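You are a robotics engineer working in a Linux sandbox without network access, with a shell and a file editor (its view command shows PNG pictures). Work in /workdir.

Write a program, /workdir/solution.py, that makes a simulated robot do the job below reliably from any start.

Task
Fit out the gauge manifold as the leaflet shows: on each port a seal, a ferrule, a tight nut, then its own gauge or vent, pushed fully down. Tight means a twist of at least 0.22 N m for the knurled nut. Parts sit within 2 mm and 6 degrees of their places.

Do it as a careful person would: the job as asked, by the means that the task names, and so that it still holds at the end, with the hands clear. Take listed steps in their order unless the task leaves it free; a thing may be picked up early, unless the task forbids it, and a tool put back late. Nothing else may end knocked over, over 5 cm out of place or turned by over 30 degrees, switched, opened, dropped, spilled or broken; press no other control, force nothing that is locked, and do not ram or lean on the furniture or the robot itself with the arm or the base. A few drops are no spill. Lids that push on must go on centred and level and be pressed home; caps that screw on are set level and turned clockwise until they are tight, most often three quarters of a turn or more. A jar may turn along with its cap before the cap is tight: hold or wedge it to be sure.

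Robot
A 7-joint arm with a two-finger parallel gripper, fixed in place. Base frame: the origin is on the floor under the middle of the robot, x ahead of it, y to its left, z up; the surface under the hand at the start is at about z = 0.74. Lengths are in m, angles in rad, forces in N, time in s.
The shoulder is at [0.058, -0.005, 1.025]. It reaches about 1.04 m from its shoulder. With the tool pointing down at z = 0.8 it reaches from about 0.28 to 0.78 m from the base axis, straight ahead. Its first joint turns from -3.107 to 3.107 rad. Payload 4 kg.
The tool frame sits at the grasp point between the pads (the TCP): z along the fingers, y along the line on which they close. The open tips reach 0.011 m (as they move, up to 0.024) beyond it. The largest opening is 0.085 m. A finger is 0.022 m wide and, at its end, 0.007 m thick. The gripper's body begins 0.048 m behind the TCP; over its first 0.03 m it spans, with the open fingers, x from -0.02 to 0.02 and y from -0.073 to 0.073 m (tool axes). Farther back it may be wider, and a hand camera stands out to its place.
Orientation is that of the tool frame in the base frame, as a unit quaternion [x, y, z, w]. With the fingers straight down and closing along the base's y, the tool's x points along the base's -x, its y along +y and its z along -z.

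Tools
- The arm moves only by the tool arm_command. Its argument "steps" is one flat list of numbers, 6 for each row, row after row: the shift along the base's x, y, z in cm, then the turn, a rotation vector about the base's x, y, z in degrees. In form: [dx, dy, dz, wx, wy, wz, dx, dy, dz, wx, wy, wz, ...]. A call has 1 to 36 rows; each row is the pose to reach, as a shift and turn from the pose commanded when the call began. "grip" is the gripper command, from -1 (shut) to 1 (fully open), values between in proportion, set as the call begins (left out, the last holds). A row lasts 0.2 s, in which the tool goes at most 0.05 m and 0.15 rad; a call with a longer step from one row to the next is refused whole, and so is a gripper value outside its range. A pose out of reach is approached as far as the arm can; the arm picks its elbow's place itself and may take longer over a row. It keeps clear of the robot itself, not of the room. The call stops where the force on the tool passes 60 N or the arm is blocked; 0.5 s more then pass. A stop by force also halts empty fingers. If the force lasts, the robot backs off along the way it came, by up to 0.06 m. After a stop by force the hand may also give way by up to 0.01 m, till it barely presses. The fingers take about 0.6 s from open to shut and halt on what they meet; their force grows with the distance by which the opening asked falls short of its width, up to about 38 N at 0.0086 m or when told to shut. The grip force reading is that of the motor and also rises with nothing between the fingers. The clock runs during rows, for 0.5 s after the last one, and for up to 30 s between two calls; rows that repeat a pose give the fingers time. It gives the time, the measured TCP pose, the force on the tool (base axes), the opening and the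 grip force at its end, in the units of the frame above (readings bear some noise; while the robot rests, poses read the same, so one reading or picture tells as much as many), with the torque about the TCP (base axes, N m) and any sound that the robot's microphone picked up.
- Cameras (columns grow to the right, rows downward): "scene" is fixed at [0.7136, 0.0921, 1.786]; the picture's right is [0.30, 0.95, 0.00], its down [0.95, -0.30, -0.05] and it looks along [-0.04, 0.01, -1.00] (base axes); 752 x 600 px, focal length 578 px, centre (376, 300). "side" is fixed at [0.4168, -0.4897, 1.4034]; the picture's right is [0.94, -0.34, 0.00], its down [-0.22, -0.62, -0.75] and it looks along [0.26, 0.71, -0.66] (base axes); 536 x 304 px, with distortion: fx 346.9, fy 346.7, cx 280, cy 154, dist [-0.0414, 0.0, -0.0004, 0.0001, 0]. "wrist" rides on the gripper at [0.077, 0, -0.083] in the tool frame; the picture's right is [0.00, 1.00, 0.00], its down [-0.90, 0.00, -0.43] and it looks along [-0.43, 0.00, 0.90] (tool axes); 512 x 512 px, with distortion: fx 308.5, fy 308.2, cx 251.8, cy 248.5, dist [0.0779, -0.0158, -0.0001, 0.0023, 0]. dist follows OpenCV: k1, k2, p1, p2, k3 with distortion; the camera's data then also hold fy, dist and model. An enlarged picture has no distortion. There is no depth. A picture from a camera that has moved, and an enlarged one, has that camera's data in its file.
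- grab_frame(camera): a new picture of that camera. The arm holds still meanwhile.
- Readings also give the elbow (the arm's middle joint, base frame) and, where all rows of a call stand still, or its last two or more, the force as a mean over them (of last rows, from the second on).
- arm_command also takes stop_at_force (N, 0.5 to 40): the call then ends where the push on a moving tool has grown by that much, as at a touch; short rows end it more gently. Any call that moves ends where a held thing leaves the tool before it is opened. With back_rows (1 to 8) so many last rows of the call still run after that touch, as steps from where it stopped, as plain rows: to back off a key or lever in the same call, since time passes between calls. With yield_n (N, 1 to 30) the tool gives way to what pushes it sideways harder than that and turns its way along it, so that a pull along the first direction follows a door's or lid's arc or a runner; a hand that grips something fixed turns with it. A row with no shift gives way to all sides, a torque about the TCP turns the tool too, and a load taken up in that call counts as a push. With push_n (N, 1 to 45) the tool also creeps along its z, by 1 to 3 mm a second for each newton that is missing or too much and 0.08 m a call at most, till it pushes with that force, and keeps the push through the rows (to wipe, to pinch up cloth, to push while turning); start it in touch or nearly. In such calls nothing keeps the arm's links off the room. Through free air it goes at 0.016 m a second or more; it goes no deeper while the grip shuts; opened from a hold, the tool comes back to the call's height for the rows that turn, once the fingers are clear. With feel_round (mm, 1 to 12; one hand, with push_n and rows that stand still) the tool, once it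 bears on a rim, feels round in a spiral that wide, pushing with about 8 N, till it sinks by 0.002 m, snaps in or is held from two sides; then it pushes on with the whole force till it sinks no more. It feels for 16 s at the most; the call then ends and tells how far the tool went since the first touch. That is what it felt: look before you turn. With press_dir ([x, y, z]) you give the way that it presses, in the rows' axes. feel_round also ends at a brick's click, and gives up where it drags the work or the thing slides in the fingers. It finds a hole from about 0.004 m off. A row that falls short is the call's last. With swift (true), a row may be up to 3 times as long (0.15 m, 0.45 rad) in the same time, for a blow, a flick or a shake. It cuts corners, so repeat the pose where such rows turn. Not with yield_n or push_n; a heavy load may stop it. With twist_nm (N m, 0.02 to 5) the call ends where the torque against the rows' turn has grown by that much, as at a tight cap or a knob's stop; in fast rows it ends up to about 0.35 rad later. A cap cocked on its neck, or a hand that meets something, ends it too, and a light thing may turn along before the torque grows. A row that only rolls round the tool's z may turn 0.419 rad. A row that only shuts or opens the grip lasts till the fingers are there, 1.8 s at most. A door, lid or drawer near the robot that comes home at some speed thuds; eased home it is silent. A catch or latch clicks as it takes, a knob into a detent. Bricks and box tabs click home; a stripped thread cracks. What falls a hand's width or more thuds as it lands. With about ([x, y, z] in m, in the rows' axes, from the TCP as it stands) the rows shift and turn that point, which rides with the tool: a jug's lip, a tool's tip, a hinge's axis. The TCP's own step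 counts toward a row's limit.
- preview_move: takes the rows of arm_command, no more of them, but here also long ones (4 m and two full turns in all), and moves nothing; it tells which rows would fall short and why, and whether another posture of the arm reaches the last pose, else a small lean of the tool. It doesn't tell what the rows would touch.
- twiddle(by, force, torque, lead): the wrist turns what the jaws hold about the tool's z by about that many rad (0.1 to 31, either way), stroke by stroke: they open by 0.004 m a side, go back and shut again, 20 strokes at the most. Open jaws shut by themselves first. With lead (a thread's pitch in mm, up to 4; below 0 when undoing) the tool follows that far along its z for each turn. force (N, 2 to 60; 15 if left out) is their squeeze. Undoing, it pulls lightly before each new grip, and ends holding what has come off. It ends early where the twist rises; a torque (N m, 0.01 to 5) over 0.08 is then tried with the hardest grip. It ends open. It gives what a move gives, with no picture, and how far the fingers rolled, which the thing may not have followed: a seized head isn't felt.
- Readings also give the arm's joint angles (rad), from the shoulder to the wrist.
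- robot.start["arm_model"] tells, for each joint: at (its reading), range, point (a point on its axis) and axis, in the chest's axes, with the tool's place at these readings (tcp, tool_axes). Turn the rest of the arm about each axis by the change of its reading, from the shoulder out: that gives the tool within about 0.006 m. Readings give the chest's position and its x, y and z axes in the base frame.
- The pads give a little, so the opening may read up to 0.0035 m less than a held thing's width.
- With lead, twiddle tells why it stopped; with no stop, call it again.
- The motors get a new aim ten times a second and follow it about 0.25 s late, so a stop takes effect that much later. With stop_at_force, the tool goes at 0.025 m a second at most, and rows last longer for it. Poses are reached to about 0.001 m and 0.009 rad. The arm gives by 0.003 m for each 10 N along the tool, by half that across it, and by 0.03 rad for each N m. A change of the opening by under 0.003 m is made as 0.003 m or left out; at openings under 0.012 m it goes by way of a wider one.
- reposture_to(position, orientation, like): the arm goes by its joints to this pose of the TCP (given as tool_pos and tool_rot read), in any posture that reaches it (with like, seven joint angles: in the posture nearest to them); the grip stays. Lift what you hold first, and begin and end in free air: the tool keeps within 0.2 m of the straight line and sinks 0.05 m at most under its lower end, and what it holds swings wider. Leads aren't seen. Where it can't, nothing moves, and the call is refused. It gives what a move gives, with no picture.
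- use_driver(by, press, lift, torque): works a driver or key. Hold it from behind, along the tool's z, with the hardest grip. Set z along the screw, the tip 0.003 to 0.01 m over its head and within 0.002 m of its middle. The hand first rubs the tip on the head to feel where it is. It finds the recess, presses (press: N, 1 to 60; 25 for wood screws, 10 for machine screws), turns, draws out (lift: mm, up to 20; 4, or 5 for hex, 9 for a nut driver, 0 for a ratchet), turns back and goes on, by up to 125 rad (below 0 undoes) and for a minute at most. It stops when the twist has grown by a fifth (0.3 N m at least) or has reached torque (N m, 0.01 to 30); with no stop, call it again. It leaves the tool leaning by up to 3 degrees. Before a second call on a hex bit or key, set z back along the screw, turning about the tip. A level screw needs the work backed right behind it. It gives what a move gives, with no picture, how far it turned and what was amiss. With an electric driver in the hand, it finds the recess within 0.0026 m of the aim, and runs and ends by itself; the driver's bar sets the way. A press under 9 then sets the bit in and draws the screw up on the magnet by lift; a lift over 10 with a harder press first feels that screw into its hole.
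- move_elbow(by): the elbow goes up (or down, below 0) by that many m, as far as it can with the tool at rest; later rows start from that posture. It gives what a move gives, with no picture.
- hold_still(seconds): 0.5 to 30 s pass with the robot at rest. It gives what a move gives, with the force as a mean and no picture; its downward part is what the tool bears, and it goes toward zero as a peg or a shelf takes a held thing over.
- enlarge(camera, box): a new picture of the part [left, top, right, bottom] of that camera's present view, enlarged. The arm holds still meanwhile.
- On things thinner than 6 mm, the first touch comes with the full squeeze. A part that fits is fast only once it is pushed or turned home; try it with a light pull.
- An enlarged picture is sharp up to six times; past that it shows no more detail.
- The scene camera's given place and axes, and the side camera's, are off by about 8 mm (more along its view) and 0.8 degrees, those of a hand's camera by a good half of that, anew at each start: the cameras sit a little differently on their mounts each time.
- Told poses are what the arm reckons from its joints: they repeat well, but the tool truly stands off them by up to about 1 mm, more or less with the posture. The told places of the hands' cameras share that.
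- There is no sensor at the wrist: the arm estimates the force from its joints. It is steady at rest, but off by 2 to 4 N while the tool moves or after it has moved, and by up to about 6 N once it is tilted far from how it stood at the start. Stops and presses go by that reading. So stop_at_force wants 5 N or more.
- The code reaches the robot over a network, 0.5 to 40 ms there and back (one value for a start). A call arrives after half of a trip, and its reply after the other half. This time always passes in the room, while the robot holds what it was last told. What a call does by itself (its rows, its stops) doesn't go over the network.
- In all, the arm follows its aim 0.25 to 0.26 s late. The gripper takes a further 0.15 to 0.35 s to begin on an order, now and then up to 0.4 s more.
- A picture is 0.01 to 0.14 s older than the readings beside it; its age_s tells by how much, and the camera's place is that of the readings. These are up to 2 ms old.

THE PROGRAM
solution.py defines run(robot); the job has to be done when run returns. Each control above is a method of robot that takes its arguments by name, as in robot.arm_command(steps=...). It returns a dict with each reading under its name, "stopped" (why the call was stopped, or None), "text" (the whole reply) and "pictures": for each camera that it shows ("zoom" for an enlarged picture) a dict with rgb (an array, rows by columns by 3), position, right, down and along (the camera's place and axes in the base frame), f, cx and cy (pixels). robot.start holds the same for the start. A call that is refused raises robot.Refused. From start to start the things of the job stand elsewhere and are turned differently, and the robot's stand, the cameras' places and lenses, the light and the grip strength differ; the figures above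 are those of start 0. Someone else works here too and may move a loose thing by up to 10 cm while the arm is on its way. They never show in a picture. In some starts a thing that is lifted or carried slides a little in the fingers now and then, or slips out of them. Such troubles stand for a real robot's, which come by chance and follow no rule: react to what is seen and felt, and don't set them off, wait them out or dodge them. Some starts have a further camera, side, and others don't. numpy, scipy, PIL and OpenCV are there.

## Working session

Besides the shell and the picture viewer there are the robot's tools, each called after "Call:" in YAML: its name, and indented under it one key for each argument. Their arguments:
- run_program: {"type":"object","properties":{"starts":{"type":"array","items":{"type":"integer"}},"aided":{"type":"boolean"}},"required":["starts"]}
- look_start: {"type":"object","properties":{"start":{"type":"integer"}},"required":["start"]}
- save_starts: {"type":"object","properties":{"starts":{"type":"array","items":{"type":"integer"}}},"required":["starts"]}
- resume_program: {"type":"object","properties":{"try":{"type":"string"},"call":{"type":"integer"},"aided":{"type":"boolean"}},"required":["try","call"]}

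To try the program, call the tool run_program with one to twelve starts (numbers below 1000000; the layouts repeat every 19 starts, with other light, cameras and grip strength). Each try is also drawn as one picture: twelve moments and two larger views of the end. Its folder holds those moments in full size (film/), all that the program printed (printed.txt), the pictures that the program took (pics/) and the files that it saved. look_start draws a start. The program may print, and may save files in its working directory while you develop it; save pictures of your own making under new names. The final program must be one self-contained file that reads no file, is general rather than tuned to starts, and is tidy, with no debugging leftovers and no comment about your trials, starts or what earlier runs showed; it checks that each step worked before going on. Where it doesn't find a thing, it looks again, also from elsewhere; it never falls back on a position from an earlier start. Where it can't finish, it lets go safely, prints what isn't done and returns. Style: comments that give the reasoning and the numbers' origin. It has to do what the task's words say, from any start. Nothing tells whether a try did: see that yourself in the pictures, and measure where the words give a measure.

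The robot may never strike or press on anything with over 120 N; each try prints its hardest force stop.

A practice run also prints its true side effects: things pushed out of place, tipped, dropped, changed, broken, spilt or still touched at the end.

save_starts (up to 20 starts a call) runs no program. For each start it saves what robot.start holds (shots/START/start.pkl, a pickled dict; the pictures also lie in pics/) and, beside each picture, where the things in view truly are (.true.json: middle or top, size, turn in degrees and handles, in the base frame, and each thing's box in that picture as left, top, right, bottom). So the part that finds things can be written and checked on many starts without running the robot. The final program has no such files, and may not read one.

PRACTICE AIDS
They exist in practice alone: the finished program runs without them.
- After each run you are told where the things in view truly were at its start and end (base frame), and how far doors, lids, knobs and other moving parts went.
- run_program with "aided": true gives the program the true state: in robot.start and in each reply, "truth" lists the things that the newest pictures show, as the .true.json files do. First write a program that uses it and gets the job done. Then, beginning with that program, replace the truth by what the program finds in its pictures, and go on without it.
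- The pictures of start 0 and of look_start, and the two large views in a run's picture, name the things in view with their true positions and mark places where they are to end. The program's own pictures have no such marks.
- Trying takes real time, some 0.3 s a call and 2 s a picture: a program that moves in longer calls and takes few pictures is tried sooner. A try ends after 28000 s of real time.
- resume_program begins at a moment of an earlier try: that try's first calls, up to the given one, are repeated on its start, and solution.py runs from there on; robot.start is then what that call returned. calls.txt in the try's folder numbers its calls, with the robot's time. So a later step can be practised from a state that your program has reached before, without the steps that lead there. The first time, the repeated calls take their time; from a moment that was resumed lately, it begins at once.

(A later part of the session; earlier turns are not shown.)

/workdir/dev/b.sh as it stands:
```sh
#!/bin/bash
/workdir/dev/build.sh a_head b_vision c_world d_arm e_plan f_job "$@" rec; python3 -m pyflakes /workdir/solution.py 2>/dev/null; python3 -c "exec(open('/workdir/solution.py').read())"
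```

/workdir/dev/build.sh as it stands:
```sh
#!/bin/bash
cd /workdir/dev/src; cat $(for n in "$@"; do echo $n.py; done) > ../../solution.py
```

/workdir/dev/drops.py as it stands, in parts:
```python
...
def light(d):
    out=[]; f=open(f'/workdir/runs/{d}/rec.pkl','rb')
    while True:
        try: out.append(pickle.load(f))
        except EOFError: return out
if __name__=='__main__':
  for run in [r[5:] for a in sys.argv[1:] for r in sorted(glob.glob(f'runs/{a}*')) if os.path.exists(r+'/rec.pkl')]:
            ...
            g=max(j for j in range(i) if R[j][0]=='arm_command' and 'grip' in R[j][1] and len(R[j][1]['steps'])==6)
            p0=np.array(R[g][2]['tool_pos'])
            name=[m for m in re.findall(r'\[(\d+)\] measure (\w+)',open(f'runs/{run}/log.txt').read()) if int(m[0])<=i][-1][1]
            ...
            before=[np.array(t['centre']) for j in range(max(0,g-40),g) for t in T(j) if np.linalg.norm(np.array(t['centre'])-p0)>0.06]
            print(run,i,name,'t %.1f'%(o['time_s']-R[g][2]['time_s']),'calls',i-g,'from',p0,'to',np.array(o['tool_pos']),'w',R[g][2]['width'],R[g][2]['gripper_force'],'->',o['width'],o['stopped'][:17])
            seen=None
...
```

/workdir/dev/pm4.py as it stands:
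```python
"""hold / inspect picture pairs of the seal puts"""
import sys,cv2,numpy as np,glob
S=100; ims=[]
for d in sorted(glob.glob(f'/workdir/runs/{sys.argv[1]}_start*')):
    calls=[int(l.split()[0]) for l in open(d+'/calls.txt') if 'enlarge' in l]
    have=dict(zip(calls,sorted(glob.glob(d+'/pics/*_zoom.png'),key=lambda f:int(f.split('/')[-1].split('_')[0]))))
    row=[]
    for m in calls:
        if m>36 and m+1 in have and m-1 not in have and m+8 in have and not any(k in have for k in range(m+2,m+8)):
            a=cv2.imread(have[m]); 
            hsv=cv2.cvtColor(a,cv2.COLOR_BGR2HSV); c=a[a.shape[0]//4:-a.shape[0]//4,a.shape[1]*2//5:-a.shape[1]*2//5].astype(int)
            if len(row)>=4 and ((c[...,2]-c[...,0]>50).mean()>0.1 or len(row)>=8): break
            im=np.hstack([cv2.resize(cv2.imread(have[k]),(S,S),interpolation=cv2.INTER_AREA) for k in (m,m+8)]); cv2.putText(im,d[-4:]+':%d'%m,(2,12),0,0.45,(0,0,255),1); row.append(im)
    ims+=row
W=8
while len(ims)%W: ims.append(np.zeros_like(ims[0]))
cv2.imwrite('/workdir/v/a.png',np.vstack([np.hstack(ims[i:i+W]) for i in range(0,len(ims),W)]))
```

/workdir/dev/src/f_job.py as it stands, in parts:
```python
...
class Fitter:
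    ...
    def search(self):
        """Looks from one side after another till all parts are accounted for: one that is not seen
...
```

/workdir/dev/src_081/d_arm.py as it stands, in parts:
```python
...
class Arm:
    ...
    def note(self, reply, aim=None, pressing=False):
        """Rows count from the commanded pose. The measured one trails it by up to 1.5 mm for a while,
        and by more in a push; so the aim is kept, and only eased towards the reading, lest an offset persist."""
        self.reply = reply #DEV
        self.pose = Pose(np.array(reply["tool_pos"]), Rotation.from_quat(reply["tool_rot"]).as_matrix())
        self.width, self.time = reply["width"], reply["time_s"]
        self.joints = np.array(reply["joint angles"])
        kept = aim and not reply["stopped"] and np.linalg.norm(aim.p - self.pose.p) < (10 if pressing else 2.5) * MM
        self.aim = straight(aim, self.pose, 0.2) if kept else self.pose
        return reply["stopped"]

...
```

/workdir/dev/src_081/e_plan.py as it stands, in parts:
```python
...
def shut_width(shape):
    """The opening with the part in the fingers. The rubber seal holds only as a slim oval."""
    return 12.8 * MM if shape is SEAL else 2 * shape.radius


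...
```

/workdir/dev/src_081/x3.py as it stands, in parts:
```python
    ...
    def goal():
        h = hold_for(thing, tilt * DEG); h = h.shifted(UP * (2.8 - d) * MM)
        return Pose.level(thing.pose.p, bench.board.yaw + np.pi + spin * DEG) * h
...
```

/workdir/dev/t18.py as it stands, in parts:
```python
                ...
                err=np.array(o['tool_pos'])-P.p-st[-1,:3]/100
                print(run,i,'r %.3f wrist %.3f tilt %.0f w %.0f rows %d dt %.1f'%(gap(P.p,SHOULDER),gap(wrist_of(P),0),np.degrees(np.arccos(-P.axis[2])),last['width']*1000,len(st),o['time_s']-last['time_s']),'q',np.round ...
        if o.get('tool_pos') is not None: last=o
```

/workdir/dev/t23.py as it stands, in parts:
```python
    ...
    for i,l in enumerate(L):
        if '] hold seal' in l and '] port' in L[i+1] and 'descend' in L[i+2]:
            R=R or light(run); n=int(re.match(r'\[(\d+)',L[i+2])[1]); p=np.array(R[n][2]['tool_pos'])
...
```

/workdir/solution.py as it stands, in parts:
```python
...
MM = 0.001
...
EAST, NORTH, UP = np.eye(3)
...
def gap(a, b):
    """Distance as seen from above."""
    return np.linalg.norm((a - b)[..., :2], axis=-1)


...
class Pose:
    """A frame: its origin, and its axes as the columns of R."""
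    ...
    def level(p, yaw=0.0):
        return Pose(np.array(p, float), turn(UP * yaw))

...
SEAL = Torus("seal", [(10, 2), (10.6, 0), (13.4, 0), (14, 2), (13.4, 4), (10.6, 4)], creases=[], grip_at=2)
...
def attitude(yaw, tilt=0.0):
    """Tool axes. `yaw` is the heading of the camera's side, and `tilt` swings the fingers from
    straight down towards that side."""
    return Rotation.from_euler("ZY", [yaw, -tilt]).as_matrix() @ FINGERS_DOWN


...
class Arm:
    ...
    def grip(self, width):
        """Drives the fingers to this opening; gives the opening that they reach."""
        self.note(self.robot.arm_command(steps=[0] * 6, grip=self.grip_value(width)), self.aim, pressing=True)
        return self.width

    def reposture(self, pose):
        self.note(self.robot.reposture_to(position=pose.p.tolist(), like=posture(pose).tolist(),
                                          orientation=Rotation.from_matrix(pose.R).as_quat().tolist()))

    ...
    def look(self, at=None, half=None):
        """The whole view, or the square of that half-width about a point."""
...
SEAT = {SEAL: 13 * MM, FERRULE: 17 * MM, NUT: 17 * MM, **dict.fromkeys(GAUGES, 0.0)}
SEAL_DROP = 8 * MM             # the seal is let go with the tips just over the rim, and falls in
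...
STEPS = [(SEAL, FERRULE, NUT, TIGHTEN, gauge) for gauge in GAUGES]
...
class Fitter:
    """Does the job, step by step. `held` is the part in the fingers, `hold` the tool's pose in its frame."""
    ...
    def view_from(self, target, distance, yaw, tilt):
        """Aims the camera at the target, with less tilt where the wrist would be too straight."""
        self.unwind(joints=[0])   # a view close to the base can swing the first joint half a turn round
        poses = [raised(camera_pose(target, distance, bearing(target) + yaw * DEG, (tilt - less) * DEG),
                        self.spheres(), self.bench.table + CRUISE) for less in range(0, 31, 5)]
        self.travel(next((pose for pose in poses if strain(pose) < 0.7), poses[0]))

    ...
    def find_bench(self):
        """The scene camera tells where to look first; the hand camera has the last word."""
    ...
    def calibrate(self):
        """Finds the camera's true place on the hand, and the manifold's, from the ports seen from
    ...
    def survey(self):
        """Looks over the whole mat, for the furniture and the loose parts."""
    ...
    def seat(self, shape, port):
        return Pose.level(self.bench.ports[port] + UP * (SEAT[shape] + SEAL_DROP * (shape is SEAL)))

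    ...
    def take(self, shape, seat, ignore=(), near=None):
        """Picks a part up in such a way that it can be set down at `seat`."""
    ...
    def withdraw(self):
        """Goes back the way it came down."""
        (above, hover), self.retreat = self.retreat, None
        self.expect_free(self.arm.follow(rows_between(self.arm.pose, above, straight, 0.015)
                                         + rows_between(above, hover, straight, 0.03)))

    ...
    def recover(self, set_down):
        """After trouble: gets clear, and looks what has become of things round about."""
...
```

View /workdir/v/a.png

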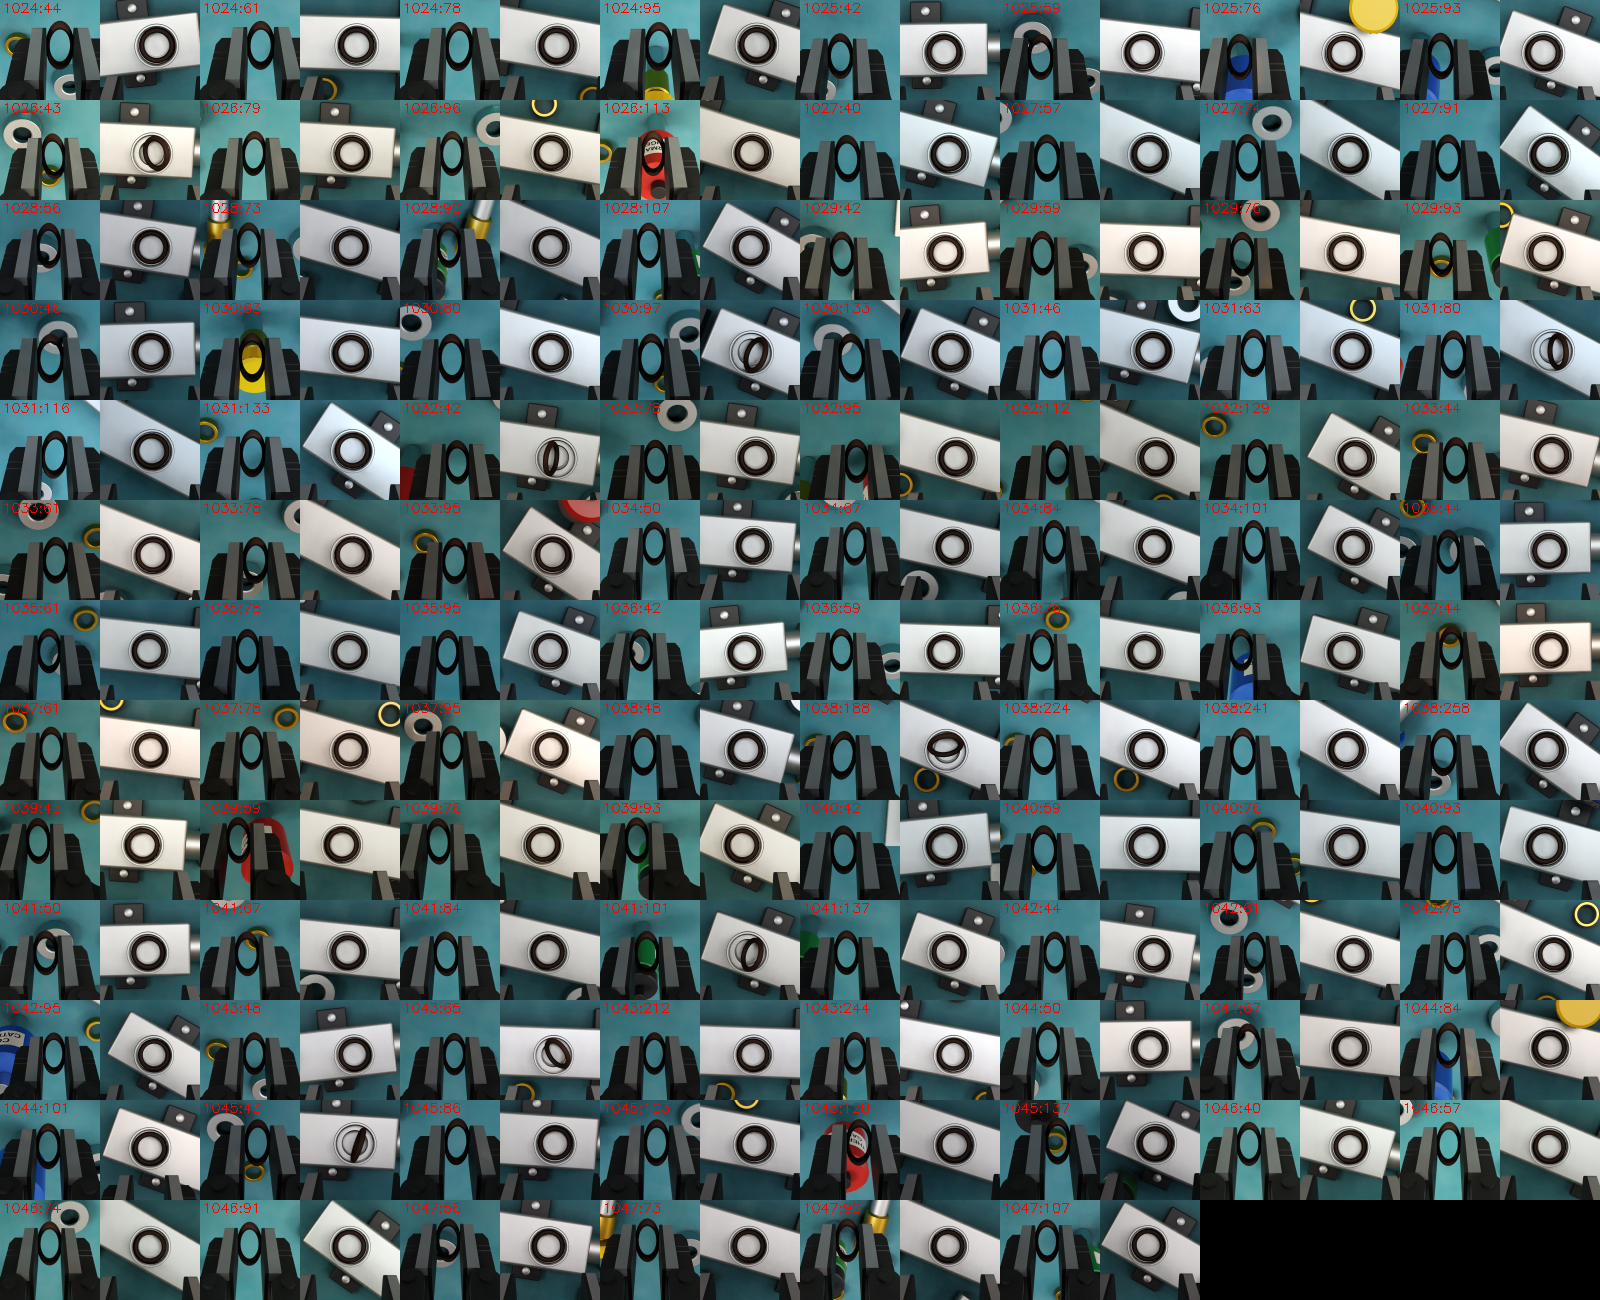

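```bash
cd /workdir && ls runs | grep start10[012] | cut -c1-3 | sort | uniq -c; python3 dev/pm4.py '0[56][0-9]' 2>&1 | tail -1; sed -i "s|_start\*')):|_start'+(sys.argv[2] if len(sys.argv)>2 else '')+'*')):|" dev/pm4.py; python3 dev/pm4.py '06[0-4]' 10
```

```text
     12 055
      2 056
      1 058
      1 061
      1 062
      1 063
     12 064
      2 065
      6 080
```

View /workdir/v/a.png

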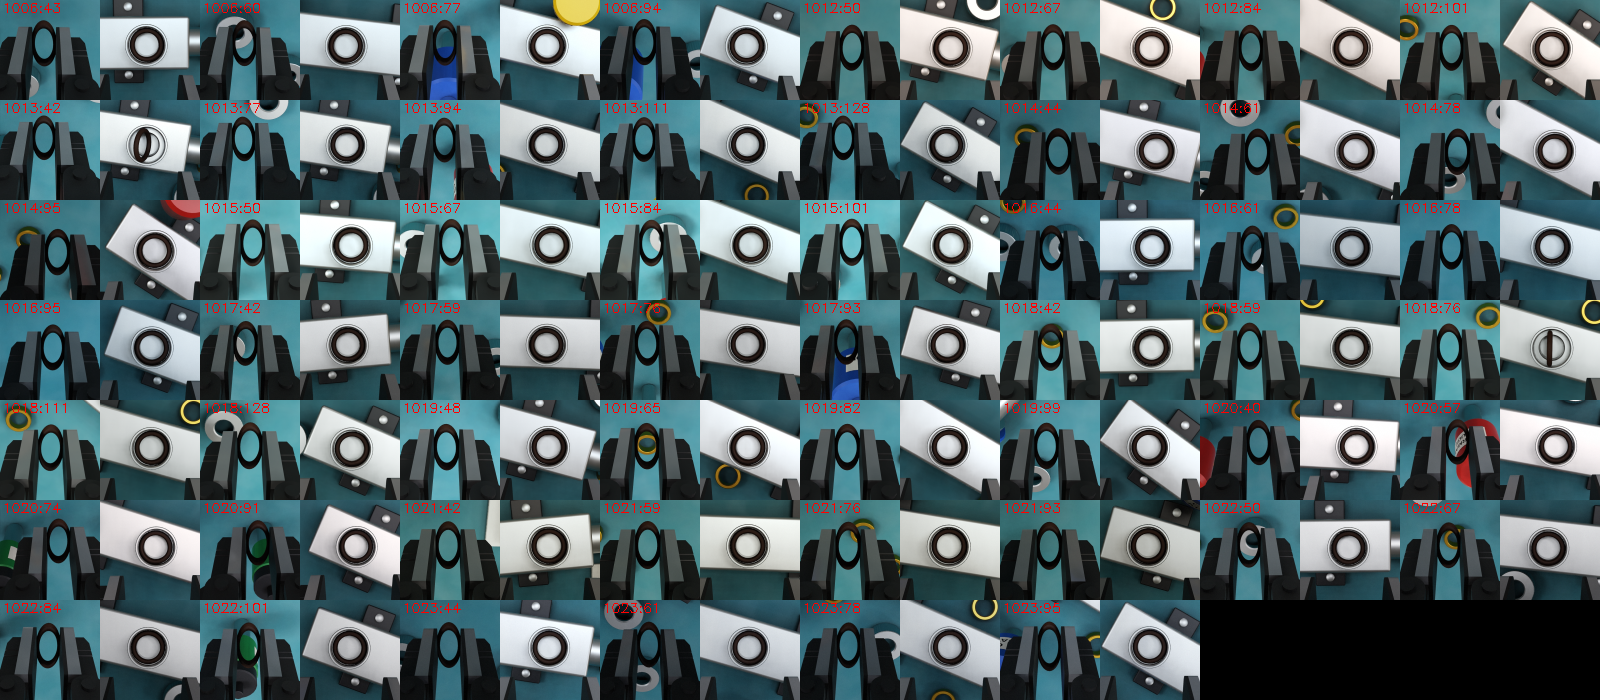

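```bash
cd /workdir && cat > dev/t45.py <<'E'
import sys; sys.path.insert(0,'dev')
from drops import *
from scipy.spatial.transform import Rotation
rows=[]
for f in sorted(glob.glob(f'runs/{sys.argv[1]}_start*/log.txt')):
    run=f.split('/')[1]
    try: R=light(run)
    except Exception: continue
    put=None
    for l in open(f):
        n=int(l[1:l.index(']')]) if l.startswith('[') and l[1:l.index(']')].isdigit() else None
        if '] hold seal' in l: put=n; hold=l; desc=None
        if put and '] descend' in l: desc=n; dl=l
        if 'TROUBLE' in l: put=None
        if '] inspect seal' in l and put and desc:
            ok=bool(re.search(r'\[0\. 0\. 0\.\]',l)); put=None
            def seal(j):
                p=np.array(R[desc][2]['tool_pos'])
                T=[t for t in R[j][2].get('truth') or [] if t['name'].startswith('rubber seal') and np.linalg.norm(np.array(t['centre'])-p)<0.04]
                return T[0] if T else None
            rows.append((run,desc,ok,[seal(j) for j in (desc,desc+1,desc+2,desc+3,n)],[R[j][2] for j in (desc,desc+1,desc+2)],dl))
if __name__=='__main__':
  for run,desc,ok,T,O,dl in rows:
    if ok and len(sys.argv)<3: continue
    Rm=Rotation.from_quat(O[0]['tool_rot']).as_matrix(); p=np.array(O[0]['tool_pos'])
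    print(run,desc,ok,'tilt %.0f'%np.degrees(np.arccos(-Rm[2,2])),'w',[o['width'] for o in O],[o['gripper_force'] for o in O],dl.split('descend')[1][:26],[t and (((np.array(t['centre'])-p)@Rm*1000).round(1).tolist(),t.get('tilt')) for t in T])
E
python3 dev/t45.py '0[3-7][0-9]' | grep -v "^029" | cut -c1-330; python3 dev/t45.py 063 all | head -6 | cut -c1-330
```

```text
034_start33 73 False tilt 0 w [0.0128, 0.0141, 0.036] [28.7, 0.4, 0.1]  [-0.3061 -0.0938  0.599 ] [([-0.6, 0.0, 21.2], 2), ([-1.6, 3.1, 25.2], 104), ([-0.6, 3.1, 25.2], 111), ([-0.6, 4.1, 25.2], 117), ([-1.6, 3.1, 25.2], 125)]
036_start50 121 False tilt 0 w [0.0132, 0.0144, 0.0364] [21.2, 0.1, 0.1]  [-0.3722 -0.0976  0.3001] [([-0.5, 0.6, 21.3], 1), ([-0.5, 0.6, 24.3], 116), ([-0.1, -3.5, 26.3], 142), ([-0.1, -3.5, 26.3], 142), ([-0.1, -3.5, 26.3], 142)]
038_start62 64 False tilt 0 w [0.0132, 0.0139, 0.036] [21.9, 0.2, 0.1]  [ 0.0139 -0.0897  2.2   ] [([-0.6, 0.1, 19.9], 1), ([-0.3, -0.8, 24.9], 63), ([-0.6, -3.0, 25.9], 47), ([-0.6, -3.0, 25.9], 47), ([-0.6, -3.0, 25.9], 47)]
038_start65 106 False tilt 0 w [0.0127, 0.0136, 0.0363] [32.1, 0.0, 0.0]  [0.0018 0.168  1.2   ] [1 [([0.4, -0.5, 18.9], 4), ([-0.4, 0.0, 23.9], 66), ([-0.2, -3.6, 23.9], 50), ([-0.2, -3.6, 23.9], 50), ([-0.2, -3.6, 23.9], 50)]
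038_start69 72 False tilt 0 w [0.0132, 0.0143, 0.0363] [19.7, 0.8, 0.1]  [ 0.4956 -0.2679  1.5   ] [([1.3, -0.3, 19.4], 0), ([1.1, -2.5, 23.4], 102), ([0.1, -2.9, 23.4], 104), ([-0.1, -5.1, 24.4], 120), ([-0.1, -5.1, 24.4], 120)]
038_start69 157 False tilt 0 w [0.0103, 0.0108, 0.0356] [15.0, 0.1, 0.1]  [ 0.0433 -0.4015  5.6011] [([-0.5, 5.4, 20.9], 134), ([0.4, 5.8, 20.9], 134), ([0.1, 18.4, 19.9], 134), ([-0.0, 18.4, -35.1], 134), None]
039_start59 306 False tilt 0 w [0.0136, 0.0136, 0.0365] [0.1, 0.1, 0.1]  [-0.5523  0.1165 -0.7871] [None, None, None, None, None]
039_start72 118 False tilt 0 w [0.0128, 0.0137, 0.0367] [34.2, 0.2, 0.0]  [-0.2992  0.2266  0.5   ] [([-0.2, -0.2, 20.3], 4), None, None, None, None]
051_start109 112 False tilt 0 w [0.0136, 0.0144, 0.0364] [18.7, 0.1, 0.0]  [0.315  0.332  0.0008] [- [([-0.1, 0.3, 21.3], 0), ([-0.1, -0.7, 24.3], 107), ([-0.1, -2.7, 24.3], 120), ([-0.1, -2.7, 24.3], 120), ([-0.1, -2.7, 24.3], 120)]
051_start120 94 False tilt 0 w [0.0133, 0.0133, 0.036] [22.3, 0.0, 0.0]  [ 0.3824 -0.2888 -0.7003] [([1.3, -0.1, 20.4], 1), ([0.5, -3.6, 22.4], 83), ([1.3, 3.1, 23.4], 58), ([1.3, 3.1, 23.4], 56), ([1.3, 3.1, 23.4], 56)]
054_start133 43 False tilt 0 w [0.0129, 0.0171, 0.0361] [31.7, 0.9, 0.1]  [ 0.4128  0.2981 -0.2006] [([-1.4, -0.8, 21.7], 1), ([-2.4, -0.9, 28.7], 73), ([-3.4, -0.9, 23.7], 75), ([-3.4, -0.9, 23.7], 75), ([-3.4, -0.9, 23.7], 75)]
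058_start1006 64 False tilt 1 w [0.0132, 0.0171, 0.036] [31.2, 0.9, 0.1]  [-0.3519  0.2133  0.3282] [([0.9, 1.0, 21.1], 1), ([0.8, 0.0, 25.1], 46), ([1.4, -2.1, 25.1], 46), ([1.4, -2.1, 25.1], 46), ([1.4, -2.1, 25.1], 46)]
063_start171 80 False tilt 0 w [0.0132, 0.0172, 0.036] [26.7, 0.0, 0.2]  [-0.1959  0.2722 -0.0996] [([0.4, -0.5, 20.8], 1), ([0.3, 0.5, 23.8], 85), ([0.4, -0.4, 22.8], 80), ([0.8, -2.4, 23.8], 65), ([0.8, -2.4, 23.8], 65)]
068_start197 62 False tilt 0 w [0.0133, 0.0172, 0.036] [28.9, 0.9, 0.2]  [ 0.2615  0.7715 -0.1999] [([0.1, 0.1, 21.2], 0), ([0.1, 0.1, 25.2], 46), ([0.1, -1.9, 25.2], 46), ([0.1, -1.9, 25.2], 46), ([0.1, -1.9, 25.2], 46)]
063_start1006 46 True tilt 0 w [0.0132, 0.0171, 0.036] [28.6, 0.0, 0.0]  [ 0.4584  0.0534 -0.1   ] [([1.6, 1.4, 20.7], 1), ([0.6, 1.6, 28.7], 0), ([0.6, 1.6, 28.7], 0), ([0.6, 1.6, 28.7], 0), ([0.6, 1.6, 28.7], 0)]
063_start1006 63 True tilt 2 w [0.0132, 0.0168, 0.036] [30.2, 0.0, 0.1]  [ 0.168   0.3862 -0.2719] [([0.7, 0.8, 21.4], 2), ([0.8, -0.2, 29.4], 0), ([0.9, 0.8, 29.4], 0), ([0.9, 0.8, 29.4], 0), ([0.9, 0.8, 29.4], 0)]
063_start1006 80 True tilt 2 w [0.0129, 0.0168, 0.036] [31.1, 0.1, 0.1]  [-0.2163 -0.0722  0.3351] [([0.9, 0.1, 21.0], 2), ([1.2, 0.1, 29.0], 0), ([1.2, 0.1, 29.0], 0), ([1.2, 0.1, 29.0], 0), ([1.2, 0.1, 29.0], 0)]
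063_start1006 97 True tilt 0 w [0.0129, 0.0168, 0.036] [31.5, 0.0, 0.1]  [-0.3684 -0.4272 -0.399 ] [([0.1, 1.1, 21.5], 2), ([0.9, 1.6, 29.5], 0), ([0.5, 0.2, 29.5], 0), ([0.5, 0.2, 29.5], 0), ([0.5, 0.2, 29.5], 0)]
063_start157 53 True tilt 0 w [0.0136, 0.0168, 0.0356] [16.9, 0.1, 0.1]  [-0.2487 -0.217  -0.1   ] [([-0.1, -0.0, 21.9], 1), ([-0.1, -0.0, 29.9], 0), ([-0.1, -0.0, 29.9], 0), ([-0.1, -0.0, 29.9], 0), ([-0.1, -0.0, 29.9], 0)]
063_start157 70 True tilt 0 w [0.0136, 0.0176, 0.0364] [18.1, 0.0, 0.1]  [-0.1286 -0.0561 -0.0002] [([-0.3, 0.4, 21.1], 1), ([-0.9, -0.9, 30.1], 0), ([-1.6, 1.0, 30.1], 0), ([-1.6, 1.0, 30.1], 0), ([-1.6, 1.0, 30.1], 0)]Exception ignored on flushing sys.stdout:
BrokenPipeError: [Errno 32] Broken pipe
```

```bash
cd /workdir && grep -l "OFFSET\|let_go\|SEAL" dev/src/x*.py; for f in x5 x6 x7 x8 x9 x12; do echo "## $f"; cut -c1-190 dev/src/$f.py | head -22; done; for r in 03[0-3] 04* 050 052; do ls -d runs/${r}_start* 2>/dev/null | cut -c6-8 | uniq -c; done | tr '\n' ' '
```

```text
dev/src/x10.py
dev/src/x13.py
dev/src/x14.py
dev/src/x15.py
dev/src/x16.py
dev/src/x20.py
dev/src/x21.py
dev/src/x23.py
dev/src/x3.py
dev/src/x4.py
dev/src/x5.py
dev/src/x6.py
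dev/src/x8.py
dev/src/x9.py
## x5
def flat_cycle(f, thing, mode, w, tilt, dz):
    arm, bench = f.arm, f.bench
    def goal():
        R = attitude(0, tilt * DEG); t = max(np.tan(tilt * DEG), 0.01)
        behind = 11 * MM if tilt == 0 else (1 / t - t) * MM
        tip = tip_length(0.021 if mode == 'o' else 0.004)
        return Pose.level(thing.pose.p) * Pose(np.array([-behind, 0 if mode == 'o' else 0.012, dz * MM]) - R @ [-11 * MM, 0, tip], R)
    opening = 0.036 if mode == 'o' else 0.014
    arm.move(goal().shifted(UP * 0.04), grip=arm.grip_value(0.036))
    view = arm.look(thing.pose.p, 0.04); found = find_rings(view, SEAL, bench.table, thing.pose.p, 0.03, 0.5)
    if not found: print('lost'); return
    thing.pose = Pose.level(found[0][1]); f.measure(thing); g = goal()
    arm.move(g.shifted(UP * 0.02), grip=arm.grip_value(opening))
    f.descend(g, slow=3 * MM, force=12)
    err = arm.pose.p - g.p; F0 = arm.reply['ft_force'][2]
    arm.grip(w * MM); hold = thing.pose.inverse() * arm.pose; w1 = arm.width; F1 = arm.reply['ft_force'][2]; G1 = arm.reply['gripper_force']
    arm.move(g.shifted(UP * 0.03), 0.012)
    part = arm.pose * hold.inverse(); across = arm.pose.R[:, 1]; ahead = unit(np.cross(across, part.axis))
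    part = Pose(part.p, np.array([ahead, np.cross(part.axis, ahead), part.axis]).T)
    view = arm.look(part.p, 0.028); st = np.array([1, min(1, arm.width / 0.028) if mode == 'o' else 1, 1])
    p, s = fit_shape(view, SEAL, part, [slide(ahead, 0.7 * MM, 6), slide(across, 0.5 * MM, 3), swing(across, 4 * DEG, 6)], st)
    dbg(view, SEAL, p, st)
## x6
def run(robot):
    global OFFSET
    f = restore(Fitter(robot)); arm, bench = f.arm, f.bench
    for d in ([0.05,0,0],[0,0,-0.03],[-0.05,0.03,0.03]):
        g = arm.pose.shifted(np.array(d)); arm.move(g); e=[(arm.pose.p-g.p)*1000]
        for k in range(2): e.append((np.array(robot.hold_still(seconds=1)['tool_pos'])-g.p)*1000)
        print(np.round(e,1).tolist())
    for port, off in enumerate(OFFS):
        OFFSET = np.array([*off, 0]) * MM
        f.take(SEAL, f.seat(SEAL, port), port); f.put(port)
    checkpoint(f)
OFFS = [(0, 0), (1, 0), (-1, 0), (0, 1)]
## x7
def run(robot):
    arm = Arm(robot); p0 = arm.pose
    def truth():
        o = robot.enlarge(camera='wrist', box=[156, 256, 356, 456])
        t = [t for t in o.get('truth') or [] if 'nut' in t['name'] and np.hypot(t['centre'][0] - p0.p[0], t['centre'][1] - p0.p[1]) < 0.01]
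        return t and (t[0]['yaw'], t[0]['centre'][2])
    print(truth())
    for T in [0.25,0.25,0.3,0.3,0.35,0.35,0.4,0.4,0.4,0.45,0.45,0.45,0.45,0.55,0.55,0.65,0.65,0.8,0.8,0.45,0.45,0.35,0.35]:
        arm.grip(0.03)
        forth = [p0.turned(-UP * 20 * DEG * i, p0.p).shifted(-UP * PITCH * i / 18) for i in range(13)]
        st = arm.follow(forth[1:], twist_nm=T); m = arm.reply['moment'][2]
        rolled = (p0.pose_yaw if 0 else (p0.yaw - arm.pose.yaw)) % (2 * np.pi) / DEG
        arm.grip(0.049)
        k = int(min(rolled, 240) / 20)
        arm.follow(forth[:k + 1][::-1])
        print(T, 'rolled %.0f' % rolled, 'M', m, truth(), (st or '')[:18])
## x8
def run(robot):
    global OFFSET
    f = Fitter(robot); arm = f.arm
    rng = np.random.default_rng(int(robot.start['pictures']['scene']['rgb'].sum()))
    f.find_bench(); any(f.calibrate() for _ in range(3)); f.survey(); bench = f.bench
    for port, size in zip(range(4), rng.permutation([0.5, 1.0, 1.5, 2.0])):
        OFFSET = np.array([[1, 0, 0], [-1, 0, 0], [0, 1, 0], [0, -1, 0]])[rng.integers(4)] * size * MM
        log('=====', 'seal', port); checkpoint(f)
        for tries in range(3):
            try:
                f.take(SEAL, f.seat(SEAL, port), [port]); f.put(port); break
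            except Trouble as t:
                log('TROUBLE', t); f.recover(False)
        home = Pose.level(bench.ports[port] + UP * SEAT[SEAL])
        f.view_from(home(UP * 0.004), 0.19, 0, 20); view = arm.look(home(UP * 0.004), 0.04); dbg(view, SEAL, home, 1.0, home)
        log('DROP', OFFSET * 1000, [(t['centre'][2], t['tilt']) for t in REC.last.get('truth') or [] if 'seal' in t['name'] and gap(np.array(t['centre']), home.p) < 0.02])
    checkpoint(f)
## x9
def run(robot):
    f = restore(Fitter(robot))
    f.arm.grip(0.04); f.arm.move(raised(f.arm.pose, f.spheres(), 0.9))
    f.bench.fitted[1].append(SEAL); f.inspect(SEAL, 1)
    for thing in f.bench.loose(SEAL):
        if not thing.upright: f.lay_flat(thing)
    f.bench.things = [t for t in f.bench.things if t.shape is not SEAL or not f.bench.on_board(t.middle)]
    f.take(SEAL, f.seat(SEAL, 1), [1]); f.put(1); f.inspect(SEAL, 1)
## x12

def _work(self):
    if self.bench is None:
        self.find_bench(); self.calibrate(); self.survey(); self.search()
    checkpoint(self)
    for x, y, yaw in SEARCH_VIEWS:
        self.view_from(self.bench.manifold([x, y, 0]), 0.36, yaw, 22)
        self.bench.update(self.arm.look()); log('tiles'); checkpoint(self)
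        self.arm.tiles()
Fitter.work = _work
      1 030      10 031       1 032       1 033       1 040       6 041       1 042       1 043       1 044       1 045       1 046       1 047       1 048       1 049       1 050       1 052 
```

```bash
cd /workdir && grep -h DROP runs/031_start*/log.txt | cut -d' ' -f3- | sort | cut -c1-60 | awk '{printf "%s | ", $0} END{print ""}' | sed 's/ \+/ /g' | cut -c1-1900
cat > dev/src/x25.py <<'E'
def _work(f):
    global OFFSET, SEAL_DROP
    arm = f.arm
    rng = np.random.default_rng(int(f.robot.start['pictures']['scene']['rgb'].sum()))
    f.find_bench(); any(f.calibrate() for _ in range(3)); f.survey(); bench = f.bench
    def let_go():
        f.err = (arm.pose.p - f.goal.p) @ arm.pose.R
        for w in f.widths: arm.grip(arm.width + w * MM if w < 12 else w * MM)
        f.held = None; f.withdraw()
    f.let_go = let_go
    descend = f.descend
    def _descend(goal, *a, **k):
        f.goal = goal; return descend(goal, *a, **k)
    f.descend = _descend
    for port, v in zip(range(4), rng.permutation(len(VARIANTS)).tolist() * 4):
        drop, f.widths = VARIANTS[v]; SEAL_DROP = drop * MM
        a = rng.uniform(0, 2 * np.pi); OFFSET = np.array([np.cos(a), np.sin(a), 0]) * SIZE * MM
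        try:
            f.take(SEAL, f.seat(SEAL, port), [port]); f.put(port)
        except Trouble as t:
            log('TROUBLE', t); f.recover(False); continue
        home = Pose.level(bench.ports[port] + UP * SEAT[SEAL])
        f.view_from(home(UP * 0.004), 0.19, 0, 20); view = arm.look(home(UP * 0.004), 0.04)
        log('DROP', VARIANTS[v], ((OFFSET + f.err) * 1000).round(1), [(t['centre'][2], t['tilt']) for t in REC.last.get('truth') or [] if 'rubber seal' in t['name'] and gap(np.array(t['centre']), home.p) < 0.02])
    f.done = {(s, p) for p, ss in enumerate(STEPS) for s in ss}
    f.bench = None
    arm.reposture(Pose(np.array([0.1, 0.4, 1.3]), attitude(1.4, 1.9)))
Fitter.work = _work
E
dev/b.sh x25; echo "VARIANTS = [(8, [3.5, 36]), (8, [36]), (13, [3.5, 36]), (13, [36])]; SIZE = 1.4" >> solution.py
```

```text
[ 0. -0.5 0. ] [(0.811, 0)] | [ 0. -0.5 0. ] [(0.811, 0)] | [ 0. -0.5 0. ] [(0.811, 0)] | [ 0. -0.5 0. ] [(0.811, 0)] | [ 0. -1.5 0. ] [(0.811, 0)] | [ 0. -1.5 0. ] [(0.811, 0)] | [ 0. -1.5 0. ] [(0.811, 0)] | [ 0. -1. 0.] [(0.811, 0)] | [ 0. -1. 0.] [(0.811, 0)] | [ 0. -1. 0.] [(0.811, 0)] | [ 0. -1. 0.] [(0.811, 0)] | [ 0. -1. 0.] [(0.811, 0)] | [ 0. -1. 0.] [(0.811, 0)] | [ 0. -2. 0.] [(0.811, 0)] | [ 0. -2. 0.] [(0.811, 0)] | [-0.5 0. 0. ] [(0.811, 0)] | [-1. 0. 0.] [(0.811, 0)] | [-1.5 0. 0. ] [(0.811, 0)] | [-2. 0. 0.] [(0.811, 0)] | [-2. 0. 0.] [(0.811, 0)] | [0. 0.5 0. ] [(0.811, 0)] | [0. 1.5 0. ] [(0.811, 0)] | [0. 1.5 0. ] [(0.811, 0)] | [0. 1.5 0. ] [(0.811, 0)] | [0. 1.5 0. ] [] | [0. 1. 0.] [(0.811, 0)] | [0. 2. 0.] [(0.811, 0)] | [0. 2. 0.] [(0.811, 0)] | [0.5 0. 0. ] [(0.811, 0)] | [0.5 0. 0. ] [(0.811, 0)] | [0.5 0. 0. ] [(0.811, 0)] | [0.5 0. 0. ] [(0.811, 0)] | [1. 0. 0.] [(0.811, 0)] | [1. 0. 0.] [(0.811, 0)] | [1.5 0. 0. ] [(0.811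, 0)] | [1.5 0. 0. ] [(0.811, 0)] | [2. 0. 0.] [(0.811, 0)] | [2. 0. 0.] [(0.811, 0)] | [2. 0. 0.] [(0.811, 0)] | [2. 0. 0.] [(0.815, 42)] | 
```

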